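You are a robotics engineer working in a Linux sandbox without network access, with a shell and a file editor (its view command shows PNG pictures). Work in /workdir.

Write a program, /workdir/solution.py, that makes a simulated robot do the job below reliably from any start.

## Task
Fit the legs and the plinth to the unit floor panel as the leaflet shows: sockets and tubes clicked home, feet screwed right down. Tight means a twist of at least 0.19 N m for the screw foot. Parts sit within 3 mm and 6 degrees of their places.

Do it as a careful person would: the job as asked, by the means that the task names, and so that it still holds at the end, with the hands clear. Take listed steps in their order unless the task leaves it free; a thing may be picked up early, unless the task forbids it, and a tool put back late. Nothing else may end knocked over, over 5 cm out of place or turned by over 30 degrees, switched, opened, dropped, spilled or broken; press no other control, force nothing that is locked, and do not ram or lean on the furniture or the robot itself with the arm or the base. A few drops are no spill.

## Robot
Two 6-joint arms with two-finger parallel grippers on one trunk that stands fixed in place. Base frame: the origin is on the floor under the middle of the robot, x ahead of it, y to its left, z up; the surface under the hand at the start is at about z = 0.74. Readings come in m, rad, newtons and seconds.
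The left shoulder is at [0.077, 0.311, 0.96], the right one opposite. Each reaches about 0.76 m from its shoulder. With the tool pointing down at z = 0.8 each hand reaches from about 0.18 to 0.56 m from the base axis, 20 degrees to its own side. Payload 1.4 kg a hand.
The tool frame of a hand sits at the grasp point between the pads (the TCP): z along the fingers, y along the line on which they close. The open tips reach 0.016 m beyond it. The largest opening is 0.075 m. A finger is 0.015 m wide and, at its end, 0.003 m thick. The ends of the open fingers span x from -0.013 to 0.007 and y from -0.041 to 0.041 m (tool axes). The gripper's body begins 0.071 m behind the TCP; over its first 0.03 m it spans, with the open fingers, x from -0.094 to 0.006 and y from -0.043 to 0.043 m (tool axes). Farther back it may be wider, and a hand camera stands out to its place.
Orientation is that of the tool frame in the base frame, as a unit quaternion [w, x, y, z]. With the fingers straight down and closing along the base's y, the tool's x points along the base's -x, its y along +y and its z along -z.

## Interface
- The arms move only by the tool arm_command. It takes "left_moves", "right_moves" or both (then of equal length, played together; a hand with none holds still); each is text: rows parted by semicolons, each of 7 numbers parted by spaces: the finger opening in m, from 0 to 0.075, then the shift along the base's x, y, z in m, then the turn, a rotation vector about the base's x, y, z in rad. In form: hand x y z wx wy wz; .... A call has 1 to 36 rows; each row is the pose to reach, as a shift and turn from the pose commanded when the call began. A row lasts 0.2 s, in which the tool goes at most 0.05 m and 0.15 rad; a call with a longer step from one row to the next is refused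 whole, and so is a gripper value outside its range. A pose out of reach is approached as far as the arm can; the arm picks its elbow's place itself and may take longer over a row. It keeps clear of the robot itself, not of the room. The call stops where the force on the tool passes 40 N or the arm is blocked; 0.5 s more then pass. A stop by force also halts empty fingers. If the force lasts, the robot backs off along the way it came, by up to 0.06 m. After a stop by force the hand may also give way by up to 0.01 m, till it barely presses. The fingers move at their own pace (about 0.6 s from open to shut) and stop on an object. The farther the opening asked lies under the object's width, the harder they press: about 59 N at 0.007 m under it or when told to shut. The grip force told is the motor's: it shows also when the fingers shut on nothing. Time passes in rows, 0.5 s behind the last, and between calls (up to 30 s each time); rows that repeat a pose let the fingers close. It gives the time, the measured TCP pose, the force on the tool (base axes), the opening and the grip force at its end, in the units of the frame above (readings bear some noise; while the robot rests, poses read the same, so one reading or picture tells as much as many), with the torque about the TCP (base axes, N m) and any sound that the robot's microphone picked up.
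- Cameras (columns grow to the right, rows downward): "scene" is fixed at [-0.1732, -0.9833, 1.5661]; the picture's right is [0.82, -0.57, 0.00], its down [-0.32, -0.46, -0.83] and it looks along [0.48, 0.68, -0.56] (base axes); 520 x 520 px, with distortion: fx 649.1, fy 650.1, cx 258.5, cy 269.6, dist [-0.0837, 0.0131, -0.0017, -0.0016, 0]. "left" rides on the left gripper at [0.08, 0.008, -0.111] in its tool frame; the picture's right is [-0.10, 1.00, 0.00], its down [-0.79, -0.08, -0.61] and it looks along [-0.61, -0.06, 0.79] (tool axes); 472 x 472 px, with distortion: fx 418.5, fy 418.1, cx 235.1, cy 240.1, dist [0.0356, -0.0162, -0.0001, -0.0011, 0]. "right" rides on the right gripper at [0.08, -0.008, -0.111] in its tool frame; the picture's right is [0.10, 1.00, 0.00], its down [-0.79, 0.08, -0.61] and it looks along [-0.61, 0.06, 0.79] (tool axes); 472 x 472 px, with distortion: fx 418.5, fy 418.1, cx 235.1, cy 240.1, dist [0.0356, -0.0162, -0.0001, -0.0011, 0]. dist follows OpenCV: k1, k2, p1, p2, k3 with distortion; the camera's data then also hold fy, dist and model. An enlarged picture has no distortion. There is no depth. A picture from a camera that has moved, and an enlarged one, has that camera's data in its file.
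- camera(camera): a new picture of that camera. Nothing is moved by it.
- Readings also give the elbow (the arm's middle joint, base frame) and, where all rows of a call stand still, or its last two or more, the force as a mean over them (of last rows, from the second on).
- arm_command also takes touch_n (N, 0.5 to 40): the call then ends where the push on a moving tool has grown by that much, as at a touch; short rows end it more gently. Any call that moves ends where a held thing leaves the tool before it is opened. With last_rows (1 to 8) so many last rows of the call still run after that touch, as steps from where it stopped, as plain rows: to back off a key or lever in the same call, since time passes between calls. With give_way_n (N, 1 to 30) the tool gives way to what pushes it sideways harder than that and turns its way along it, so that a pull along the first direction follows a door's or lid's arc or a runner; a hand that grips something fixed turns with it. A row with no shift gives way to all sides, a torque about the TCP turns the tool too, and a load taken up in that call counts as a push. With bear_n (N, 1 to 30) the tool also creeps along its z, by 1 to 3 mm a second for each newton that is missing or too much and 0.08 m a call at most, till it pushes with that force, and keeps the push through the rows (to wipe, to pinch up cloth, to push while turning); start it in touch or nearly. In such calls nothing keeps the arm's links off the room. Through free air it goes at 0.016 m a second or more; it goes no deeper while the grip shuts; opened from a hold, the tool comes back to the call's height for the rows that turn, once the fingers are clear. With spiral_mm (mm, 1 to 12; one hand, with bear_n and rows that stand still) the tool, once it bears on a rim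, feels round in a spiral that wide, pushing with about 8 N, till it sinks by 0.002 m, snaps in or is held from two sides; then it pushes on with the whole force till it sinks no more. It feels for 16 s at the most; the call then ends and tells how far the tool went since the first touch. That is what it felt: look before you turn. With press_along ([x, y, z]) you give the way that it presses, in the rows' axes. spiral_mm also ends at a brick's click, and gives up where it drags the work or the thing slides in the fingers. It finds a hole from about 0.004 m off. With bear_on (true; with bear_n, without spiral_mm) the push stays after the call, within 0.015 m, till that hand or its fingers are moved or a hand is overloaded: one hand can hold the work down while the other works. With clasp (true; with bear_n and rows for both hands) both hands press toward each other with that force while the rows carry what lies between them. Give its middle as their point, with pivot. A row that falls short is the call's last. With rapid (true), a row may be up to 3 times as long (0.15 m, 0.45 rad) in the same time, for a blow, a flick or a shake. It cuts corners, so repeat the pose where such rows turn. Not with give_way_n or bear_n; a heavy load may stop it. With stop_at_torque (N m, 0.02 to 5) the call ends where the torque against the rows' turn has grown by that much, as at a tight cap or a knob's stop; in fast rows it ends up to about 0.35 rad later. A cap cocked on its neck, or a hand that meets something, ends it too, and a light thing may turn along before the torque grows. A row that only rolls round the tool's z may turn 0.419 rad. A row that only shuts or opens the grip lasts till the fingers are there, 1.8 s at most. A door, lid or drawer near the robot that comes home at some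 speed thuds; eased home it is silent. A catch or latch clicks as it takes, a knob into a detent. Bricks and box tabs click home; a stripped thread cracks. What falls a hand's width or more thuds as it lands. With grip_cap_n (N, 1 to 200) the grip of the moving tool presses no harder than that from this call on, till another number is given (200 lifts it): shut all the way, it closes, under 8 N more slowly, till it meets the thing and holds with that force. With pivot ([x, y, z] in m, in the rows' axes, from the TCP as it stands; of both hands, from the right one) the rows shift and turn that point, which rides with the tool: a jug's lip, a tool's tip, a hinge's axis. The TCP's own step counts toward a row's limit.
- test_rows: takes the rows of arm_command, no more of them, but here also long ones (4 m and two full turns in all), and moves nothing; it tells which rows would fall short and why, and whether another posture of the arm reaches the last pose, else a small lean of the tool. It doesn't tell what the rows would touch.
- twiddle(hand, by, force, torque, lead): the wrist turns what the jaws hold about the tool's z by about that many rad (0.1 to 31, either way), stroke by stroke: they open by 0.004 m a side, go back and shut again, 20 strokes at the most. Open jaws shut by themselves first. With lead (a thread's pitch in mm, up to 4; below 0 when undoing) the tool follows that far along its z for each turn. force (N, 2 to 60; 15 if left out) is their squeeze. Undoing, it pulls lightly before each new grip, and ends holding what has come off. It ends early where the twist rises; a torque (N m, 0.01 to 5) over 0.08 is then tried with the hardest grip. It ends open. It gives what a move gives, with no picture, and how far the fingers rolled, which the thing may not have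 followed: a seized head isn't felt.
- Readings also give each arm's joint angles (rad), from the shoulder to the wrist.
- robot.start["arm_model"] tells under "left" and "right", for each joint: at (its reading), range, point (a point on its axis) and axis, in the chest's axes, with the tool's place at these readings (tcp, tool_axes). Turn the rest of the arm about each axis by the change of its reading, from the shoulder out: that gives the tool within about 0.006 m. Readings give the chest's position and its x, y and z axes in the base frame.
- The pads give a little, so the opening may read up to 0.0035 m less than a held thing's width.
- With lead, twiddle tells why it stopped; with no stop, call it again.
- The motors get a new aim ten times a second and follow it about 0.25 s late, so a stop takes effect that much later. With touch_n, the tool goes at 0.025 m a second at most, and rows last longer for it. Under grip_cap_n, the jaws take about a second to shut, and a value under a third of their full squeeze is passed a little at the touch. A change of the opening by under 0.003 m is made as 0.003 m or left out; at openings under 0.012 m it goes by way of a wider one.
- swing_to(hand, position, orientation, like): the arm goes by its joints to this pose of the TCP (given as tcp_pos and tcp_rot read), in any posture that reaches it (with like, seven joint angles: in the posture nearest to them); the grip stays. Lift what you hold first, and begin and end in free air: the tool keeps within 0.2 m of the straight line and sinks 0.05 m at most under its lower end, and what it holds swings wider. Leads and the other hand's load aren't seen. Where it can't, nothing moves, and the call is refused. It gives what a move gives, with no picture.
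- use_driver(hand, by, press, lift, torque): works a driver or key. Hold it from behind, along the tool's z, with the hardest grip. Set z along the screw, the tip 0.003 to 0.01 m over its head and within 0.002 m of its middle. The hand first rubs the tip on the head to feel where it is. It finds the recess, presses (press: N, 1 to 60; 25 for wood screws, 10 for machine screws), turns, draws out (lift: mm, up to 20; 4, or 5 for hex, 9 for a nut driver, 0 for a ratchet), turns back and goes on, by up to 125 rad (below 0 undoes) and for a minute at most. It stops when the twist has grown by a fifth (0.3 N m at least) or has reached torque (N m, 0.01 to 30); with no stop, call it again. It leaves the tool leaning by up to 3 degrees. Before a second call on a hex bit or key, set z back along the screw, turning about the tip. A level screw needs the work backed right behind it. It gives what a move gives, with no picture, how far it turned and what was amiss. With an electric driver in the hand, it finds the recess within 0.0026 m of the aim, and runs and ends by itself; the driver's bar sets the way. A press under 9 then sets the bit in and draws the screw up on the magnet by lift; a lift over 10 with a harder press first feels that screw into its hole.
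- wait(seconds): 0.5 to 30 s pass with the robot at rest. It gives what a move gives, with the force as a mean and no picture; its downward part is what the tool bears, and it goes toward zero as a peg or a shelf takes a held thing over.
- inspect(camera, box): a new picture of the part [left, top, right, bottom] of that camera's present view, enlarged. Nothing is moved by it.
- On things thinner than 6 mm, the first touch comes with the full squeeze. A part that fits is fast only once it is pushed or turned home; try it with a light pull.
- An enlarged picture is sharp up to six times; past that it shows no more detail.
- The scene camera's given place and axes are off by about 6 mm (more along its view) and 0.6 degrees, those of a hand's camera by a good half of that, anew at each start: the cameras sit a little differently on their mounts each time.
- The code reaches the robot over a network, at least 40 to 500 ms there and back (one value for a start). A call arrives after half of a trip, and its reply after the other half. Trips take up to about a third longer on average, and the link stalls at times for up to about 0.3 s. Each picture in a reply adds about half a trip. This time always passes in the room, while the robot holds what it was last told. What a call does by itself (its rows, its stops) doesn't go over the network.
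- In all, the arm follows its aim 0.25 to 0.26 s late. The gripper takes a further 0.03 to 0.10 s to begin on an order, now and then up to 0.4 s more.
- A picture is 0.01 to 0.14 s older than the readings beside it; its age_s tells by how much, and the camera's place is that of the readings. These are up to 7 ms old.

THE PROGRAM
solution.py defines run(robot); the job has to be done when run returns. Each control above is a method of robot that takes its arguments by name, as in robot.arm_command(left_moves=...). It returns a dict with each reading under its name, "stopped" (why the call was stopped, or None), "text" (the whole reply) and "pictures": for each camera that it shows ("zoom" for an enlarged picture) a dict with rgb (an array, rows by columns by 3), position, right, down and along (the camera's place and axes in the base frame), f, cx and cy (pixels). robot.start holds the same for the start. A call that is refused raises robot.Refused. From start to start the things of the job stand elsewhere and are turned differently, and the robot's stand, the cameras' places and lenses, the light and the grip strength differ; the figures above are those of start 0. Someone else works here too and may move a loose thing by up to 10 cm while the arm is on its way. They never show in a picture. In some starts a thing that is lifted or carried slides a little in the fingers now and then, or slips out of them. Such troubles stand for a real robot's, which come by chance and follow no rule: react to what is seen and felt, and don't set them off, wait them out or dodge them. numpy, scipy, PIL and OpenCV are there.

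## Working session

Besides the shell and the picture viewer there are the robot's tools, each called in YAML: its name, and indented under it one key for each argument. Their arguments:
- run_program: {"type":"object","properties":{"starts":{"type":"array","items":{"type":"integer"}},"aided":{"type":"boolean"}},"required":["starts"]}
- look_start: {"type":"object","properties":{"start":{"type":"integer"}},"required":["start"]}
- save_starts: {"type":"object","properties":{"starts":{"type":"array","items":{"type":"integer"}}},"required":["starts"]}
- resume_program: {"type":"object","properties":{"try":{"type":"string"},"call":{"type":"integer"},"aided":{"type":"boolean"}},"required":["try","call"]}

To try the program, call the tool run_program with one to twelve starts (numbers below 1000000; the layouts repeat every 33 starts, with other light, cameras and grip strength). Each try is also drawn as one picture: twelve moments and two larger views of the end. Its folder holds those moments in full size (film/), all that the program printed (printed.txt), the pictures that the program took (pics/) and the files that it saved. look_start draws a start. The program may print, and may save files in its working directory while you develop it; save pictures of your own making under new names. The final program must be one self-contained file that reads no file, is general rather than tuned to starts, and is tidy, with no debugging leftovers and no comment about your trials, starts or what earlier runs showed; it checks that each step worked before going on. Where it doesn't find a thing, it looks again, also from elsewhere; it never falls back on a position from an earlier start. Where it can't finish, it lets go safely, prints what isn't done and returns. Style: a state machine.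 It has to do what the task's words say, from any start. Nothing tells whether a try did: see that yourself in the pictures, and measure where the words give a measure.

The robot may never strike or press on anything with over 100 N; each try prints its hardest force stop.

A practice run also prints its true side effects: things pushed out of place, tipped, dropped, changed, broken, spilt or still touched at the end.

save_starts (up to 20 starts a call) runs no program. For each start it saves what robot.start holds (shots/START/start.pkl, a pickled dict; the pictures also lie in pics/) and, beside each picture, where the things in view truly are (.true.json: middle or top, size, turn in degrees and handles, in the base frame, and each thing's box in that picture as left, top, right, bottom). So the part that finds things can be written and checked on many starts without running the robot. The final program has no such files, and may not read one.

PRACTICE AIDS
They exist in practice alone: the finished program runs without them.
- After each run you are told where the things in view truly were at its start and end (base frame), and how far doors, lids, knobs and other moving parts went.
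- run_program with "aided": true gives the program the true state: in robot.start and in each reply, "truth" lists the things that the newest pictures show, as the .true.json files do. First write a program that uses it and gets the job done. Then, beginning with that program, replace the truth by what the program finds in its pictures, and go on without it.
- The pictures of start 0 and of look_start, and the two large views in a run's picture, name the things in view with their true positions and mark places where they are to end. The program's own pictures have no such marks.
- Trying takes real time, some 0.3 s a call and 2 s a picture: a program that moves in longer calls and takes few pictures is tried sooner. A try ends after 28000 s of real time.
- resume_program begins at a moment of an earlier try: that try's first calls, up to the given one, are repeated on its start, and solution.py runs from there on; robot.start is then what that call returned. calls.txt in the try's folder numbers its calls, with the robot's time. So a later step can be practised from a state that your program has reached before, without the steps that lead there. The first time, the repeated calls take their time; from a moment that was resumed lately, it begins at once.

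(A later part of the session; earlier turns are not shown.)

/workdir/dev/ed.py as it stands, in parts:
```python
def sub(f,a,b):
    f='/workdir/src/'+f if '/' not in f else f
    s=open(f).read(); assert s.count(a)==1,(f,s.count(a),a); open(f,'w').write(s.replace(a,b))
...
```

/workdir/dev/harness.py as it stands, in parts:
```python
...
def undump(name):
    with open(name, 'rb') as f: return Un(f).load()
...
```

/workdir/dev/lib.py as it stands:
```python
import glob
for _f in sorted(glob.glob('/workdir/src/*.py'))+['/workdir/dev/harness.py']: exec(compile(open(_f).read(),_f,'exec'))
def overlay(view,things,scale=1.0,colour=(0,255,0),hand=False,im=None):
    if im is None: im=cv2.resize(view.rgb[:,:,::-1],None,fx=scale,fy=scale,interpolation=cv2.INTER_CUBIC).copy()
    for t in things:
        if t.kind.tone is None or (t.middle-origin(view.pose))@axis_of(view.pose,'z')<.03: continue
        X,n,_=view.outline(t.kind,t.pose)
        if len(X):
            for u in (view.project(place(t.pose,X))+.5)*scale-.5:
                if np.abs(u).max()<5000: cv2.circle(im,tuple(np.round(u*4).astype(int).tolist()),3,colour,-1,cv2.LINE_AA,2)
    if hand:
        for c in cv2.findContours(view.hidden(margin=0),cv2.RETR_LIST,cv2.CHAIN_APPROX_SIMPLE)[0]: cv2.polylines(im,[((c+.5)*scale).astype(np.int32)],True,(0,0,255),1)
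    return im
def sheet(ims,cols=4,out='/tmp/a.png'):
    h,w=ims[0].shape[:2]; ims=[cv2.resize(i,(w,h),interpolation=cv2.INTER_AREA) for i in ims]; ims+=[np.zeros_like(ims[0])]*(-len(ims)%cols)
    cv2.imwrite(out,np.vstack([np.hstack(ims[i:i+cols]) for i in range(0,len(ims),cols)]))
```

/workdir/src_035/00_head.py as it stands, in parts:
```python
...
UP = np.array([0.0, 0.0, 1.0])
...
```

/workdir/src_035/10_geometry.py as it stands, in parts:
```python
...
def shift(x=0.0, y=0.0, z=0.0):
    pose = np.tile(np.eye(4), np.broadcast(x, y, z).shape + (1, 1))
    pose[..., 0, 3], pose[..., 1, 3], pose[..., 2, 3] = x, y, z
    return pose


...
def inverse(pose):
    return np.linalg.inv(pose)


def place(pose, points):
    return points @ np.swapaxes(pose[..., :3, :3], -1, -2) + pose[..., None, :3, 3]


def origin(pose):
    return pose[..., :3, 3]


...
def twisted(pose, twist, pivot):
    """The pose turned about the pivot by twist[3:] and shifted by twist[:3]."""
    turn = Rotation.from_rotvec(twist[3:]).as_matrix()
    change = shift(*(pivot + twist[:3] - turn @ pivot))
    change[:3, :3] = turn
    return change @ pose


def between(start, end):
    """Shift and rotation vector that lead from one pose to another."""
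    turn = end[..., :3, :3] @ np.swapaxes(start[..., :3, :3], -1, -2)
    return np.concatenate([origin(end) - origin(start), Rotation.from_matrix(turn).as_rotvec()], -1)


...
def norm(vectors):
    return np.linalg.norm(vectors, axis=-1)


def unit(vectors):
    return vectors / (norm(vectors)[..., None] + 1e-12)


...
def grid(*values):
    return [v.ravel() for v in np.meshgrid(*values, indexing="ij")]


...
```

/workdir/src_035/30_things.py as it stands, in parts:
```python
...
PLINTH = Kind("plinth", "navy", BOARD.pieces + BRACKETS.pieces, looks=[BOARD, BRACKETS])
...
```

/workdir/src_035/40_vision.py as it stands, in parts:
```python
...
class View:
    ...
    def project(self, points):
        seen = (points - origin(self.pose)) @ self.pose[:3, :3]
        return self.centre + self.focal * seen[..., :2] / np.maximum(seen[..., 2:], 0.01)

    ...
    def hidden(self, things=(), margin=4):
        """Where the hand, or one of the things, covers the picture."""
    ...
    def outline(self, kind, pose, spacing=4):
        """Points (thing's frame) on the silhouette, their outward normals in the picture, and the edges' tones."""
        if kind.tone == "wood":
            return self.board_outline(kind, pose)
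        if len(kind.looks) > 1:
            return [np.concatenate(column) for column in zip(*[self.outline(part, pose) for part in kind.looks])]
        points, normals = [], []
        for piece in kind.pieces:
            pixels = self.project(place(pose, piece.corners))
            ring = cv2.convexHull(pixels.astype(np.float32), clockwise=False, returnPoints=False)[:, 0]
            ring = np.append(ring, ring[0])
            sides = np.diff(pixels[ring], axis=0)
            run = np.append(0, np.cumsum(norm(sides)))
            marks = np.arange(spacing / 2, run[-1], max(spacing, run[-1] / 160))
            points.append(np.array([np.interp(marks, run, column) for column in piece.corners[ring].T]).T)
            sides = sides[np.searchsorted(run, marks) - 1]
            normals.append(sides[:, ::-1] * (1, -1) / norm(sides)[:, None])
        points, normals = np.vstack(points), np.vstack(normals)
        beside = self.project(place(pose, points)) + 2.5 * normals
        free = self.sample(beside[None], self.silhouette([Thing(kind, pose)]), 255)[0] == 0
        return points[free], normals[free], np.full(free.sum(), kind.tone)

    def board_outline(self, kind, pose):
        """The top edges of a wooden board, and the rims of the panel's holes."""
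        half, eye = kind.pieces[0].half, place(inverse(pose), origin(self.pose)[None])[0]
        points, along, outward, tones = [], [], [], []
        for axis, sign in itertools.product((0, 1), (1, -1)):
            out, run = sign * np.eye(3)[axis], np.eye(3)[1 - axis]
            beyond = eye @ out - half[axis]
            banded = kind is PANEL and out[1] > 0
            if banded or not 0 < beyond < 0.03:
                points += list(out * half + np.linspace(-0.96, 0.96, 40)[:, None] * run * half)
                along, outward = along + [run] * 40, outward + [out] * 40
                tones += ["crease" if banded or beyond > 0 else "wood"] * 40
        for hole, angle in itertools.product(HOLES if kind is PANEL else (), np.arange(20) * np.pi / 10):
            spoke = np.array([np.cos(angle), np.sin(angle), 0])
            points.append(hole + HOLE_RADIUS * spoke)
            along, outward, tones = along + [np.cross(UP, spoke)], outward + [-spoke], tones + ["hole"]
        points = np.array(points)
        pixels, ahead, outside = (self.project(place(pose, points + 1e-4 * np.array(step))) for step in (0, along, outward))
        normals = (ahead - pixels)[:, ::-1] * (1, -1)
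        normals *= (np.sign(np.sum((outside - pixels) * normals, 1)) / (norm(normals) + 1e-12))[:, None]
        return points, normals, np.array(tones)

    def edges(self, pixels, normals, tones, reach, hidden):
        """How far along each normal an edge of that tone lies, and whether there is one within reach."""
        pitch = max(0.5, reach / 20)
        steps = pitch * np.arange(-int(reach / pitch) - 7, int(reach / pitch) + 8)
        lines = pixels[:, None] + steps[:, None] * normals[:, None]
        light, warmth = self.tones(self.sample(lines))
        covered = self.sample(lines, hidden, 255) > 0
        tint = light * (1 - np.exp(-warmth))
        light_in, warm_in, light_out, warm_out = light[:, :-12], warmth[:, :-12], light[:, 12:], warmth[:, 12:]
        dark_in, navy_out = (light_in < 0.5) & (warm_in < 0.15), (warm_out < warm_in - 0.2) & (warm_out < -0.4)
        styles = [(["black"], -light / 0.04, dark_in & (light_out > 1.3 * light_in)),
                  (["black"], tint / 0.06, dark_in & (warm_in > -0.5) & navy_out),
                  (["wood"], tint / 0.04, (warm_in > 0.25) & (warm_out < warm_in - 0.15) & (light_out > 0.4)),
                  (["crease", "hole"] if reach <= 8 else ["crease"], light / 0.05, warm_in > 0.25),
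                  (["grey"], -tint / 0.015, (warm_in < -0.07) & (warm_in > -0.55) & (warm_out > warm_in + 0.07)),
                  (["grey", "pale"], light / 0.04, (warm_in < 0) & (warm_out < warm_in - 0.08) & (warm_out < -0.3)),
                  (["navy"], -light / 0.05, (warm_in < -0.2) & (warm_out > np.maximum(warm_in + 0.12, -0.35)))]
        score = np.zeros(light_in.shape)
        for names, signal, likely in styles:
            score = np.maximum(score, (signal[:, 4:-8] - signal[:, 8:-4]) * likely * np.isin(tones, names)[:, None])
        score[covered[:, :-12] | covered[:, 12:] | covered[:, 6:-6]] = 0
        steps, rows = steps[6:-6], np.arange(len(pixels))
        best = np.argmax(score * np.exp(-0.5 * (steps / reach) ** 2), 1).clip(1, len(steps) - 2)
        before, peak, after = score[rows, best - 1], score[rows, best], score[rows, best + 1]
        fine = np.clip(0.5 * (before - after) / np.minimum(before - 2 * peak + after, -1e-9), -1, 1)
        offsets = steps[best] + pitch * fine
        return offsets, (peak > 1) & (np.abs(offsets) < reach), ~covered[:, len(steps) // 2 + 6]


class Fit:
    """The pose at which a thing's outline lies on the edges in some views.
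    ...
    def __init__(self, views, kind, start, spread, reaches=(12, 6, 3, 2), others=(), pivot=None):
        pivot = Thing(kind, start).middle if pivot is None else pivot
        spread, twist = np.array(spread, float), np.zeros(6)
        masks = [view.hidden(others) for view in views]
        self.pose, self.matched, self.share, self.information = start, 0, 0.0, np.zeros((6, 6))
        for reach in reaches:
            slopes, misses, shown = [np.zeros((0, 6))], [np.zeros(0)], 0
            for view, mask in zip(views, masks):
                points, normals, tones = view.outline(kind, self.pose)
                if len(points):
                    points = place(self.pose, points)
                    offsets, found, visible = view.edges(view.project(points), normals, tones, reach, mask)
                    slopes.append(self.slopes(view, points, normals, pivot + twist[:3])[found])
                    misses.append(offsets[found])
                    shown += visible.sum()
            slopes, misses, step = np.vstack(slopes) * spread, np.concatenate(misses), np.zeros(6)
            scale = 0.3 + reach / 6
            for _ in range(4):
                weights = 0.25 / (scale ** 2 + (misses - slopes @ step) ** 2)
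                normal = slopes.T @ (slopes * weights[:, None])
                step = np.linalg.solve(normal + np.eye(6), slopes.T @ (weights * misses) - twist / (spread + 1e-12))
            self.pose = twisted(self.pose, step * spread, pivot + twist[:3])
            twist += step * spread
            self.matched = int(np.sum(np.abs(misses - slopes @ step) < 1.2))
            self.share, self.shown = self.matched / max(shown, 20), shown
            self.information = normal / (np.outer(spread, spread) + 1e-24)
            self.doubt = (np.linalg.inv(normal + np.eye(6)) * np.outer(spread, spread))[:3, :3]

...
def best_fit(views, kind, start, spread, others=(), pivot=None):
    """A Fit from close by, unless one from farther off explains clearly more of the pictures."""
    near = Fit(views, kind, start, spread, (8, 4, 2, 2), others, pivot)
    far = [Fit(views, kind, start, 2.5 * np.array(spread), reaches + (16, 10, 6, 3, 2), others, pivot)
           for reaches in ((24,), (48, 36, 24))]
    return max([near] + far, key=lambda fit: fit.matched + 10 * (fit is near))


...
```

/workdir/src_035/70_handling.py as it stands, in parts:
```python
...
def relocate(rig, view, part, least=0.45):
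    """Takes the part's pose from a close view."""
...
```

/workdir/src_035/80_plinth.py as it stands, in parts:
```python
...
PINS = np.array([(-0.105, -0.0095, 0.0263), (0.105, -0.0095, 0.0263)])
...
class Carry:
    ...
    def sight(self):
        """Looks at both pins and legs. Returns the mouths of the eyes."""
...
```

View /tmp/a.png

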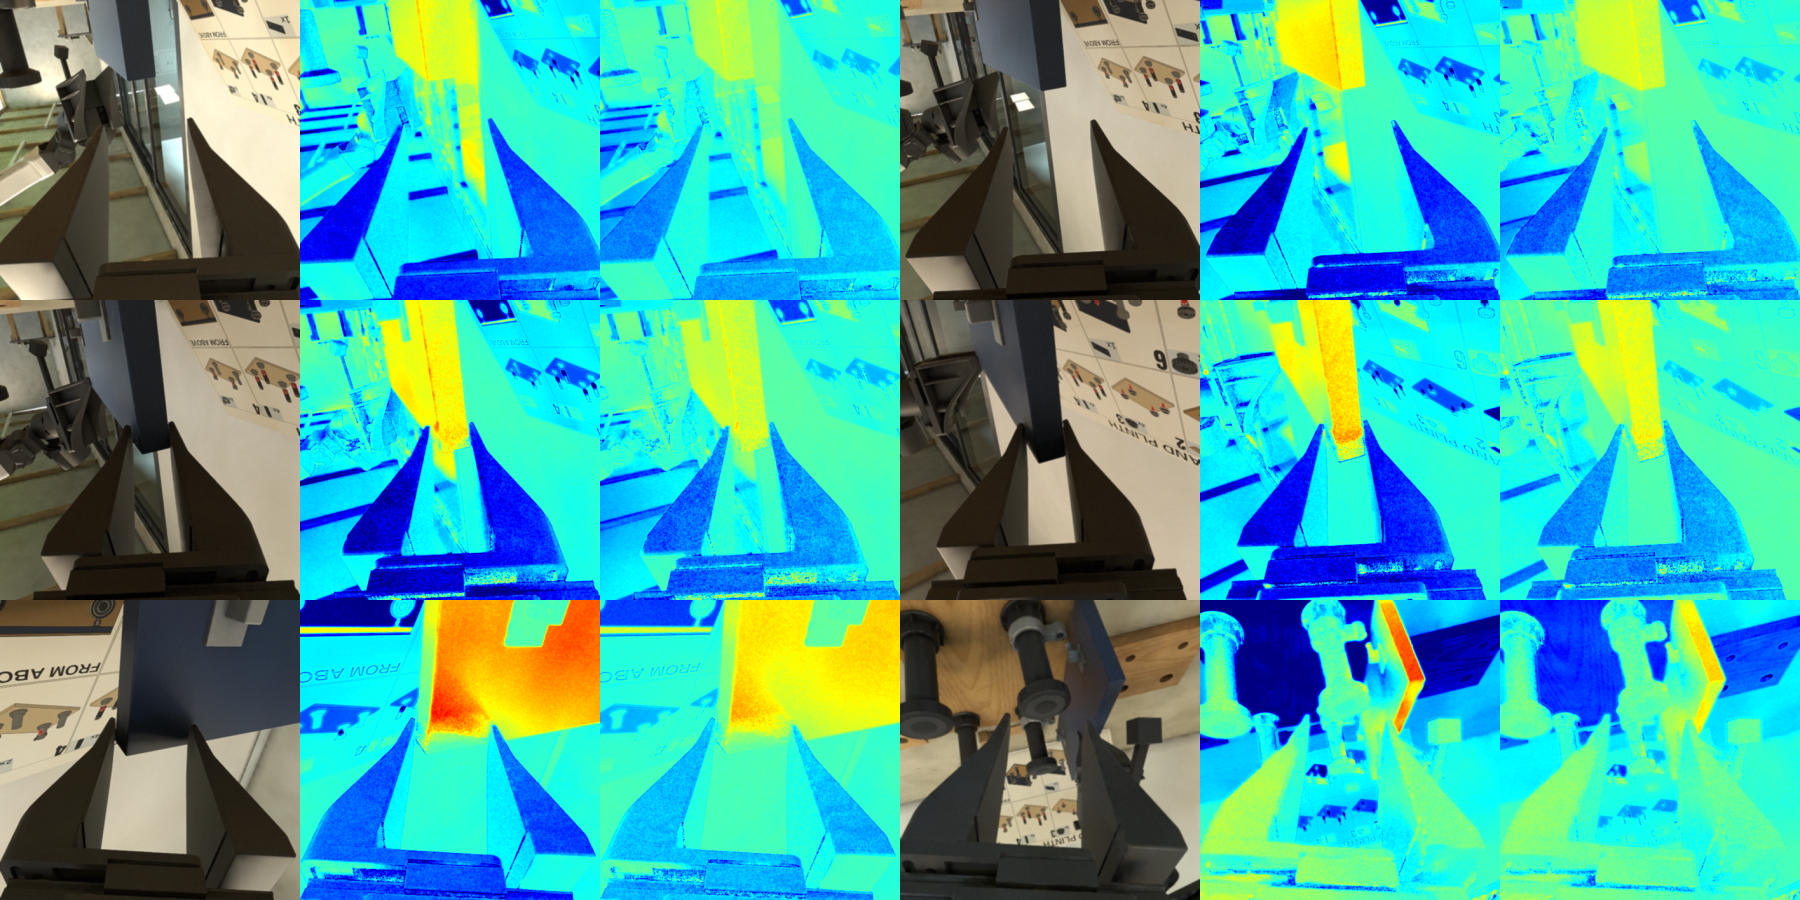

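```bash
cd /workdir; cp -r src src_035; cat dev/ed.py; cat > dev/r4.py <<'E'
exec(open('/workdir/dev/lib.py').read())
import glob
fs=[f for f in sorted(glob.glob('/workdir/runs/03[5-9]*/v_*board?.pkl')+glob.glob('/workdir/runs/03[5-9]*/v_*relocate.pkl')+glob.glob('/workdir/runs/03[5-9]*/v_*pin?.pkl'))]
rng=np.random.default_rng(1); out=[]
for f in fs:
    if 'relocate' in f and int(f.split('v_')[1][:4])<760: continue
    v,th=undump(f)
    if th[0].kind is not PLINTH: continue
    P=th[0].pose; near=norm(place(P,PINS)-origin(v.pose)).min()
    if near>.28: continue
    k=np.argmin(norm(place(P,PINS)-origin(v.pose))); pin=place(P,PINS)[k]; res=[]
    for i in range(6):
        s=twisted(P,np.r_[rng.normal(0,.003,3),rng.normal(0,.012,3)],pin)
        fit=best_fit([v],PLINTH,s,[.003]*3+[.012]*3,(),pin); res.append(np.r_[(place(inverse(P)@fit.pose,PINS)[k]-PINS[k])*1e3,fit.matched,fit.share*100])
    res=np.array(res); print(f[18:-4],v.arm.name[0],np.median(res,0).round(1),'sd',res[:,:3].std(0).round(1)); out.append(np.r_[res[:,:3].std(0),np.median(res[:,4])])
print(np.median(out,0),np.mean(out,0))
E
python3 dev/r4.py | tail -40
```

```text
def sub(f,a,b):
    f='/workdir/src/'+f if '/' not in f else f
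    s=open(f).read(); assert s.count(a)==1,(f,s.count(a),a); open(f,'w').write(s.replace(a,b))
def cut(f,a,b,new):
    f='/workdir/src/'+f if '/' not in f else f
    s=open(f).read(); i=s.index(a); j=s.index(b,i) if b else len(s); open(f,'w').write(s[:i]+new+s[j:])
start12/v_0911_board1 r [ -0.3  -0.3   0.2 105.   51.3] sd [0.4 0.  0.1]
start12/v_0928_relocate l [ 0.9 -2.8 -1.4 89.5 65.9] sd [1.6 0.3 2.1]
start15/v_0834_relocate r [ 0.2  0.  -0.3 37.5 97.4] sd [0.6 0.9 0.4]
start15/v_0836_relocate l [-0.5 -0.9 -0.3 52.5 94.6] sd [1.4 1.3 0.8]
start15/v_0847_board0 l [-0.1 -0.3 -0.1 55.  75.3] sd [0.1 0.1 0. ]
start15/v_0848_board1 r [-0.   0.   0.1 72.  68.4] sd [0.1 0.1 0.1]
start15/v_0850_board0 l [-0.4  0.  -1.6  0.   0. ] sd [3.2 2.2 3.3]
start15/v_1169_relocate r [ -1.5   2.    1.3  39.5 100. ] sd [1.6 2.5 0.9]
start15/v_1171_relocate l [ 0.2  0.   0.3 49.  83.1] sd [0.6 0.5 0.3]
start15/v_1180_board0 l [-0.8 -0.5 -0.1 75.5 57.4] sd [2.1 0.7 1.5]
start15/v_1181_board1 r [-0.1  0.1 -0.2 65.5 67.2] sd [0.1 0.1 0.1]
start15/v_1183_board0 l [-0.4 -0.1 -0.5 56.  44.3] sd [10.1  2.5  6. ]
start15/v_1184_board1 r [-0.2  0.1  0.1 56.  69.6] sd [0.4 0.1 0.1]
start19/v_1049_relocate r [ 1.  -0.5 -0.3 56.  70.4] sd [2.3 1.7 0.5]
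start19/v_1051_relocate l [ 0.3 -0.2 -2.5 54.  63.5] sd [3.4 1.2 1.9]
start19/v_1057_board0 l [ 0.2  0.   0.2 66.5 43.1] sd [0.8 0.2 0.9]
start19/v_1058_board1 r [-0.  -0.1  0.  81.5 55.6] sd [0.2 0.1 0.1]
start19/v_1061_board0 l [ 0.5  1.5 -0.4 30.5 21.2] sd [1.5 0.8 3.4]
start19/v_1063_board0 l [-1.9  0.3 -0.5 31.  20.8] sd [5.2 1.7 4.5]
start19/v_1065_board0 l [13.9  0.4 -1.8 85.5 69. ] sd [5.  4.3 1.9]
start19/v_1066_board1 r [-1.1 -1.8 -0.5  4.5  2.8] sd [3.6 1.3 1. ]
start8/v_0823_relocate r [-0.3  0.   0.  52.  46. ] sd [1.9 0.9 0.1]
start8/v_0825_relocate l [-1.4 -0.2  0.  30.  42.5] sd [1.9 0.7 1.9]
start8/v_0891_relocate r [-1.6  0.4  0.1 47.5 43.6] sd [3.  1.  0.2]
start8/v_0893_relocate l [-0.4 -0.3 -0.  41.  85.3] sd [1.7 0.5 0.4]
start8/v_0903_board0 l [ 0.5 -0.   0.1 49.  34.5] sd [2.6 0.5 2.1]
start8/v_0904_board1 r [ 1.4 -0.4  2.4 61.  35.9] sd [0.4 0.1 2.4]
start8/v_0907_board0 l [ 0.9 -0.3 -2.7 33.  22.5] sd [4.2 2.3 2. ]
start8/v_0909_board0 l [-1.4 -0.5 -5.1 35.  24.4] sd [1.1 0.4 2.8]
start8/v_0971_relocate r [ 5.  -1.9 -1.3 73.5 35.1] sd [3.  1.  0.7]
start8/v_0973_relocate l [  0.6   0.    2.8 118.5  52.4] sd [0.7 0.  3.1]
start8/v_0984_board0 l [ 0.4  0.  -0.6 85.  50.7] sd [0.3 0.  0.5]
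start8/v_0985_board1 r [ 0.2 -0.1  0.1 44.  26.6] sd [0.7 0.2 1.8]
start8/v_0988_board0 l [ 0.7  0.   0.1 81.5 51.8] sd [0.3 0.1 0.5]
start8/v_0989_board1 r [-3.4  0.8 -1.7 35.5 20.2] sd [2.6 0.6 1.1]
start8/v_0991_board0 l [ 0.1  0.  -1.7 72.  44. ] sd [0.8 0.1 3.2]
start8/v_0992_board1 r [ 0.1 -0.3  0.6 30.5 19.7] sd [2.1 0.9 3.3]
start8/v_0994_board0 l [ 0.2  0.1 -0.2 71.  44.8] sd [0.7 0.1 1.1]
start8/v_0995_board1 r [-2.2  0.4 -1.  37.5 21.8] sd [2.4 0.9 1.3]
[ 1.5456  0.5651  0.9192 47.5993] [ 1.8458  0.8079  1.4157 49.1653]
```

```bash
cd /workdir; python3 - <<'E'
exec(open('dev/ed.py').read())
sub('40_vision.py','''                  (["grey", "pale"], light / 0.04, (warm_in < 0) & (warm_out < warm_in - 0.08) & (warm_out < -0.3)),
                  (["navy"], -light / 0.05, (warm_in < -0.2) & (warm_out > np.maximum(warm_in + 0.12, -0.35)))]''',
'''                  (["grey"], light / 0.04, (warm_in < 0) & (warm_out < warm_in - 0.08) & (warm_out < -0.3)),
                  (["pale"], light / 0.03, (warm_in > warm_out + 0.04) & (warm_out < -0.15)),
                  (["navy"], -light / 0.05, (warm_in < -0.1) & (light_in < 0.6)
                   & ((warm_out > warm_in + 0.12) | (light_out > 1.8 * light_in + 0.2))),
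                  (["navy"], -warmth / 0.12, (warm_in < -0.25) & (warm_out > warm_in + 0.2) & (light_out < light_in + 0.1))]''')
E
python3 dev/r4.py | tail -40 | awk '{print $1,$2,$(NF-5),$(NF-4),$(NF-3),$(NF-2),$(NF-1),$NF}' | tail -42
```

```text
start12/v_0911_board1 r 112. 55.1] sd [0.5 0.1 0.4]
start12/v_0928_relocate l 88.5 65.8] sd [2.1 1.3 2.2]
start15/v_0834_relocate r 38. 98.7] sd [0.6 0.9 0.4]
start15/v_0836_relocate l 54.5 98.2] sd [1.3 1.3 0.7]
start15/v_0847_board0 l 89.7] sd [0.2 0.2 0. ]
start15/v_0848_board1 r 75.2] sd [0.2 0.1 0. ]
start15/v_0850_board0 l 10.2] sd [5.3 2.2 3. ]
start15/v_1169_relocate r 100. ] sd [1.6 2.5 0.9]
start15/v_1171_relocate l 50.5 84.9] sd [0.7 0.6 0.3]
start15/v_1180_board0 l 81. 61.1] sd [0.7 0.3 0.4]
start15/v_1181_board1 r 64. 66.3] sd [1. 0.6 0.4]
start15/v_1183_board0 l 88.5 61.8] sd [7.9 2.6 6.9]
start15/v_1184_board1 r 59.5 72.7] sd [1.1 0.6 0.4]
start19/v_1049_relocate r 60.5 78.4] sd [2.2 1.7 0.5]
start19/v_1051_relocate l 65. 76.6] sd [4.3 1.6 0.8]
start19/v_1057_board0 l 91. 59.1] sd [0.4 0.1 0.2]
start19/v_1058_board1 r 96. 65.8] sd [0.1 0. 0.1]
start19/v_1061_board0 l 37.5 25.4] sd [3.4 1.6 4.7]
start19/v_1063_board0 l 44.5 29.4] sd [5.8 2.1 5.3]
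start19/v_1065_board0 l 66.5 50.3] sd [3.2 4.6 1.3]
start19/v_1066_board1 r 10.5 6.3] sd [3.7 1.7 1.2]
start8/v_0823_relocate r 55. 49.5] sd [2.3 1.2 0.1]
start8/v_0825_relocate l ] sd [2.4 5.8 5. ]
start8/v_0891_relocate r 46. 44.3] sd [4.6 1.5 0.3]
start8/v_0893_relocate l 37.5 78.9] sd [2.5 0.7 0.6]
start8/v_0903_board0 l 49. ] sd [2.8 0.6 2.2]
start8/v_0904_board1 r 38.9] sd [0.2 0. 3. ]
start8/v_0907_board0 l 60.5 40.5] sd [8. 2.3 4.3]
start8/v_0909_board0 l 59.5 39.6] sd [6. 2.9 0.5]
start8/v_0971_relocate r 42. ] sd [0.5 0.4 0.2]
start8/v_0973_relocate l 63.2] sd [0.6 0. 4. ]
start8/v_0984_board0 l 102. 60.1] sd [0.3 0. 0.3]
start8/v_0985_board1 r 63. 37.1] sd [0.4 0.1 0.1]
start8/v_0988_board0 l 95.5 59.2] sd [0.5 0. 0.6]
start8/v_0989_board1 r 57.5 34.6] sd [2. 0.6 0.9]
start8/v_0991_board0 l 93. 56.4] sd [0.6 0.1 2.9]
start8/v_0992_board1 r 57. 33.2] sd [2.8 1.1 2.3]
start8/v_0994_board0 l 97. 60.2] sd [0.7 0.1 0.4]
start8/v_0995_board1 r 54.5 31.1] sd [6.3 1.9 3.9]
[ 1.2097 59.4157] [ 2.1163 1.0872 1.4772 56.8605]
```

```bash
cd /workdir; cat > dev/r5.py <<'E'
# r5.py files: refit first thing and draw matched (green) / unmatched (red) outline points, upright
exec(open('/workdir/dev/lib.py').read())
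ims=[]
for f in sys.argv[1:]:
    v,th=undump('/workdir/runs/'+f); t=th[0]; fit=best_fit([v],t.kind,t.pose,[.003]*3+[.012]*3)
    X,n,tones=v.outline(t.kind,fit.pose); px=v.project(place(fit.pose,X)); off,found,vis=v.edges(px,n,tones,3,v.hidden())
    im=cv2.resize((255*(v.rgb[:,:,::-1]/255.)**.7).astype(np.uint8),None,fx=2,fy=2,interpolation=cv2.INTER_CUBIC)
    for p,o,fo,vi in zip(px,off,found,vis):
        if vi: cv2.circle(im,tuple(np.round(2*p+.5).astype(int).tolist()),1,(0,255,0) if fo and abs(o)<1.2 else (0,0,255),-1)
    im=im[:560][::-1,::-1].copy(); cv2.putText(im,f[4:-4]+f' {fit.matched} {fit.share:.2f}',(2,18),0,.6,(0,0,255),2); ims.append(im)
sheet(ims,2)
E
python3 dev/r5.py 035_start8/v_0985_board1.pkl 035_start8/v_0903_board0.pkl 035_start8/v_0904_board1.pkl 035_start8/v_0825_relocate.pkl
```

```text
(no output)
```

View /tmp/a.png

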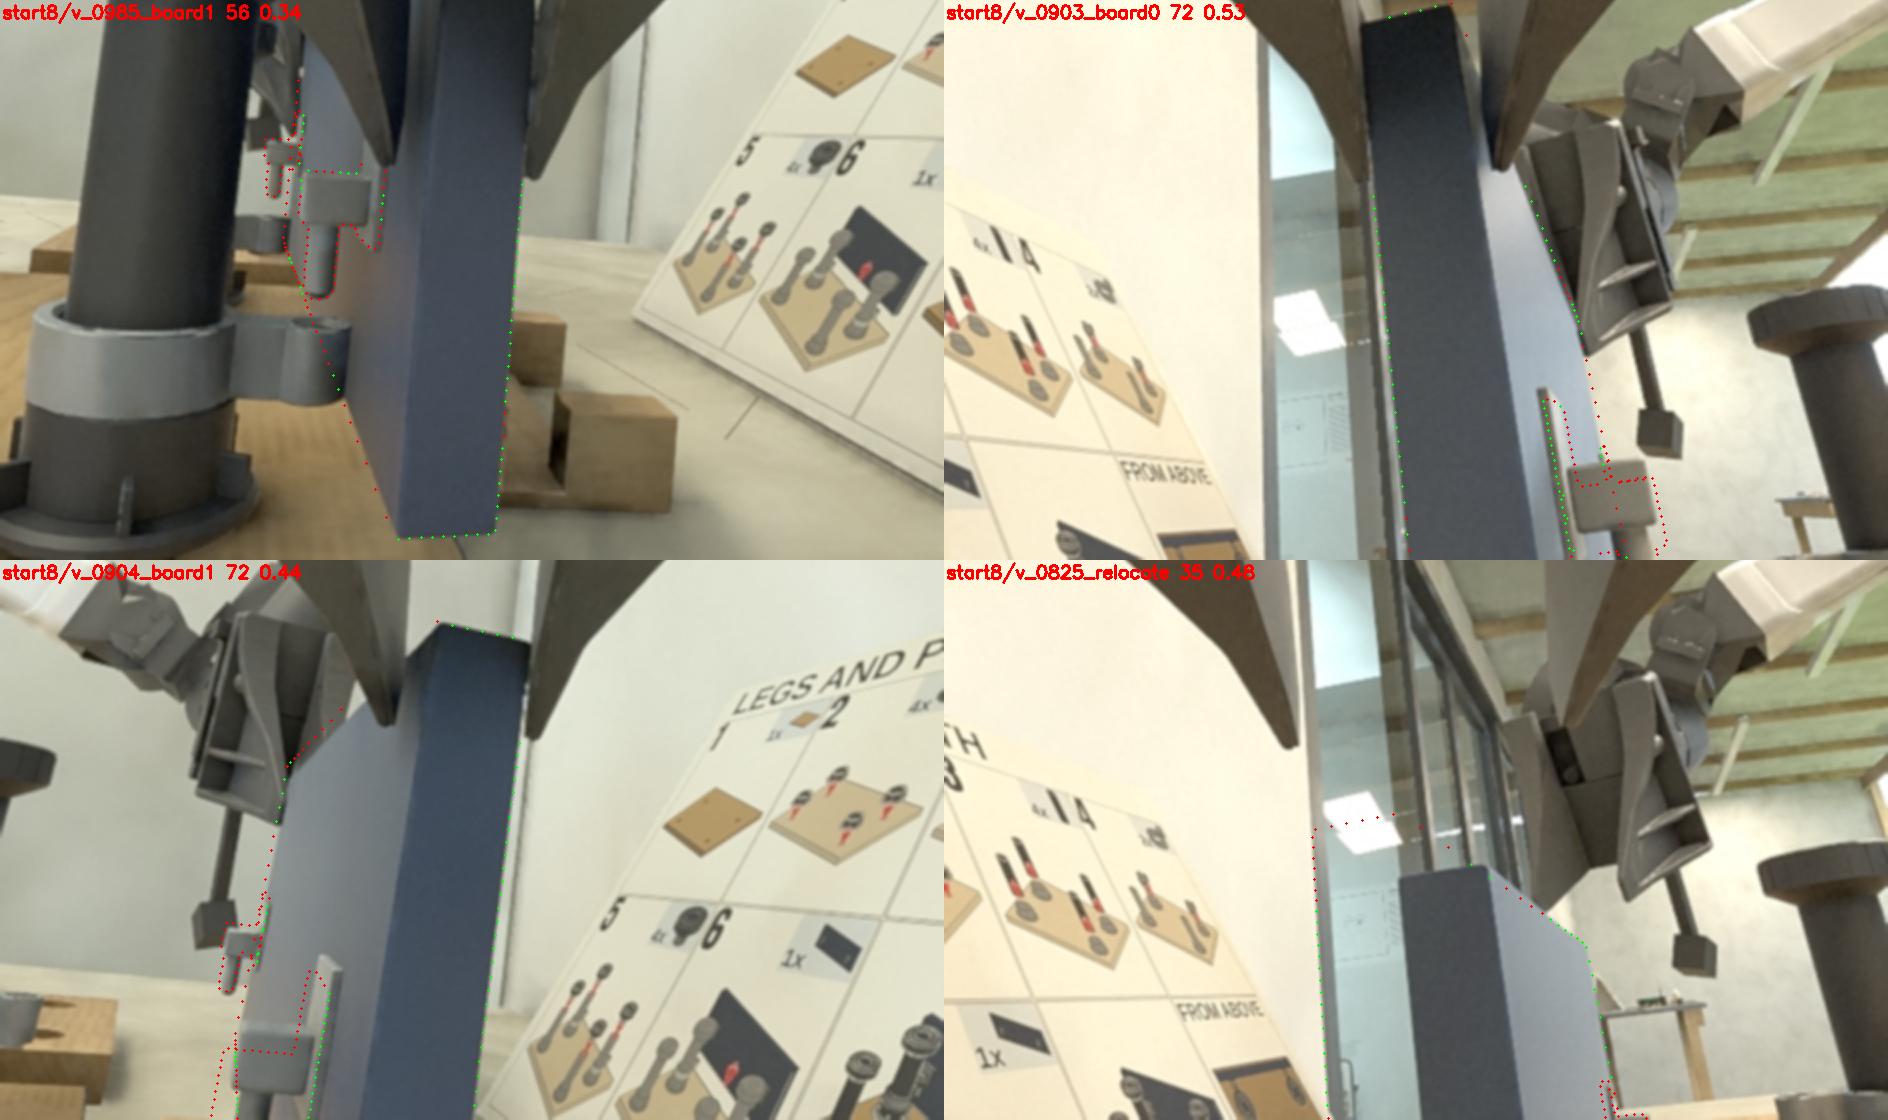

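```bash
cd /workdir; python3 - <<'E'
exec(open('dev/ed.py').read())
sub('40_vision.py','''                  (["pale"], light / 0.03, (warm_in > warm_out + 0.04) & (warm_out < -0.15)),
                  (["navy"], -light / 0.05, (warm_in < -0.1) & (light_in < 0.6)
                   & ((warm_out > warm_in + 0.12) | (light_out > 1.8 * light_in + 0.2))),
                  (["navy"], -warmth / 0.12, (warm_in < -0.25) & (warm_out > warm_in + 0.2) & (light_out < light_in + 0.1))]''',
'''                  (["navy"], -light / 0.05, (warm_in < -0.1) & (light_in < 0.6)
                   & ((warm_out > warm_in + 0.12) | (light_out > 1.5 * light_in + 0.1))),
                  (["navy"], -warmth / 0.12, (warm_in < -0.25) & (warm_out > warm_in + 0.2) & (light_out < light_in + 0.1))]
        for sign in (1, -1):
            shade = sign * np.log(light + 0.05) / 0.1
            styles += [(["pale"], shade, (warm_in < 0.1) & (warm_in > -0.5)), (["fold"], shade, np.maximum(warm_in, warm_out) < 0.1)]''')
sub('40_vision.py','''            return [np.concatenate(column) for column in zip(*[self.outline(part, pose) for part in kind.looks])]
''','''            lines = [self.outline(part, pose) for part in kind.looks] + [self.folds(kind.pieces[0], pose)]
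            return [np.concatenate(column) for column in zip(*lines)]
''')
sub('40_vision.py','''    def board_outline(self, kind, pose):''','''    def folds(self, box, pose):
        """The same for the upright edge between two faces of a box, if both are in sight."""
        eye = place(inverse(pose), origin(self.pose)[None])[0] - box.centre
        count = 40 * np.all(np.abs(eye[:2]) > box.half[:2] + 0.02)
        points = box.centre + box.half * (np.sign(eye) * (1, 1, 0) + np.outer(np.linspace(-0.95, 0.95, count), UP))
        along = self.project(place(pose, points + 1e-3 * UP)) - self.project(place(pose, points))
        return points, unit(along[:, ::-1] * (1, -1)), np.full(count, "fold")

    def board_outline(self, kind, pose):''')
s=open('dev/r4.py').read()
s=s.replace("fit=best_fit([v],PLINTH,s,[.003]*3+[.012]*3,(),pin)","fit=sight_plinth(v,s,pin,())").replace("range(6)","range(4)").replace("rng=np","""def sight_plinth(view,start,pivot,others):
    shifts=np.column_stack(grid((0,-0.01,0.01),(0,-0.004,0.004,-0.008,0.008),(0,-0.005,0.005)))
    fits=[Fit([view],PLINTH,start@shift(*by),[0.004]*3+[0.015]*3,(8,5,3,2),others,pivot) for by in shifts]
    return max(fits,key=lambda fit: fit.matched-4*(norm(between(start,fit.pose)[:3])/0.008)**2)
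rng=np""").replace("    v,th=undump(f)","    if any(k in f for k in ('15/v_0850','19/v_106','8/v_0907','8/v_0909')): continue\n    v,th=undump(f)")
open('dev/r4.py','w').write(s)
E
time python3 dev/r4.py | cut -c6-
```

```text
12/v_0898_relocate r [ -0.6  -0.    0.2 108.   68.6] sd [0.2 0.1 0. ]
12/v_0900_relocate l [ 8.1  2.6 -3.8 80.  84.2] sd [1.8 0.6 1.8]
12/v_0907_board0 l [  1.9   0.4  -1.2 139.   74.7] sd [0.6 0.2 0.4]
12/v_0908_board1 r [  0.4  -0.5   0.  150.   65.6] sd [0.2 0.  0. ]
12/v_0910_board0 l [  1.6   0.6  -1.3 150.   82.6] sd [0.3 0.1 0. ]
12/v_0911_board1 r [  0.1  -0.2   0.  176.   77. ] sd [0.1 0.  0. ]
12/v_0928_relocate l [  0.5  -2.1  -0.5 114.5  73.6] sd [1.3 0.4 0.5]
15/v_0834_relocate r [-2.3  2.7  1.1 43.  83.5] sd [0.5 0.8 0.1]
15/v_0836_relocate l [-2.1 -2.  -1.2 69.  97.9] sd [1.9 1.4 0.9]
15/v_0847_board0 l [ 0.6  0.2  0.1 87.5 93.1] sd [0.1 0.1 0. ]
15/v_0848_board1 r [  0.4  -0.3   0.1 106.   80.9] sd [0.2 0.1 0. ]
15/v_1169_relocate r [-0.6  0.5  0.3 41.5 78.8] sd [0.8 1.5 0.3]
15/v_1171_relocate l [-1.1 -1.3 -0.2 65.  87.8] sd [2.9 1.9 1.1]
15/v_1180_board0 l [ -0.7   0.1  -0.8 125.   80.8] sd [0.2 0.1 0. ]
15/v_1181_board1 r [-1.1  0.2  0.5 69.5 57.7] sd [1.8 1.9 0.4]
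15/v_1183_board0 l [  6.5   1.3   3.8 103.5  75.3] sd [4.1 0.9 2.3]
15/v_1184_board1 r [-0.4  0.2  0.2 64.5 62.6] sd [1.1 0.9 0.4]
19/v_1049_relocate r [-1.8  0.4  0.6 65.  69.6] sd [3.5 2.2 0.9]
19/v_1051_relocate l [ 4.4  1.4 -2.3 82.5 81.7] sd [0.8 0.4 0.1]
19/v_1057_board0 l [  0.3   0.4  -0.3 149.   84.2] sd [0.7 0.1 0.1]
19/v_1058_board1 r [  0.2  -0.3   0.1 105.5  62.2] sd [0.2 0.  0.2]
8/v_0823_relocate r [ 2.5 -1.2 -0.1 96.  76.2] sd [0.3 0.1 0.1]
8/v_0825_relocate l [ 9.4  3.4  4.  66.5 68. ] sd [1.1 0.4 2.5]
8/v_0891_relocate r [ 2.9 -1.2 -0.2 89.5 73.4] sd [0.9 0.3 0.1]
8/v_0893_relocate l [-3.4 -1.1 -0.8 49.5 84.6] sd [0.7 0.3 0.3]
8/v_0903_board0 l [  1.9   0.2   1.3 104.5  73.8] sd [1.5 0.2 0. ]
8/v_0904_board1 r [ -7.6   2.2   1.8 136.5  67.1] sd [0.7 0.1 0.5]
8/v_0971_relocate r [ -0.5   0.1  -0.4 158.5  65.5] sd [0.1 0.  0. ]
8/v_0973_relocate l [  2.2   0.1  -1.4 175.   78. ] sd [0.9 0.  2.4]
8/v_0984_board0 l [ -1.4   0.    0.3 125.   72.9] sd [4.6 0.8 0.2]
8/v_0985_board1 r [ -1.1   0.5  -0.3 136.   65.3] sd [0.7 0.2 0.3]
8/v_0988_board0 l [  0.    0.2   0.2 120.   72.3] sd [0.9 0.  0.4]
8/v_0989_board1 r [  1.3  -0.6   0.6 139.5  68.3] sd [0.4 0.1 0.1]
8/v_0991_board0 l [  0.5   0.2   0.2 127.5  75.7] sd [0.5 0.  0.1]
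8/v_0992_board1 r [  1.7  -0.3   0.5 142.   68.1] sd [0.5 0.1 0.2]
8/v_0994_board0 l [  0.2   0.4   0.5 125.   74.2] sd [0.5 0.  2.5]
8/v_0995_board1 r [  1.8  -0.7   1.  141.5  68.4] sd [0.3 0.  0.1]
788  0.1452  0.236  74.1846] [ 1.0204  0.4479  0.531  74.9765]
real	0m44.370s
user	0m44.348s
sys	0m0.172s
```

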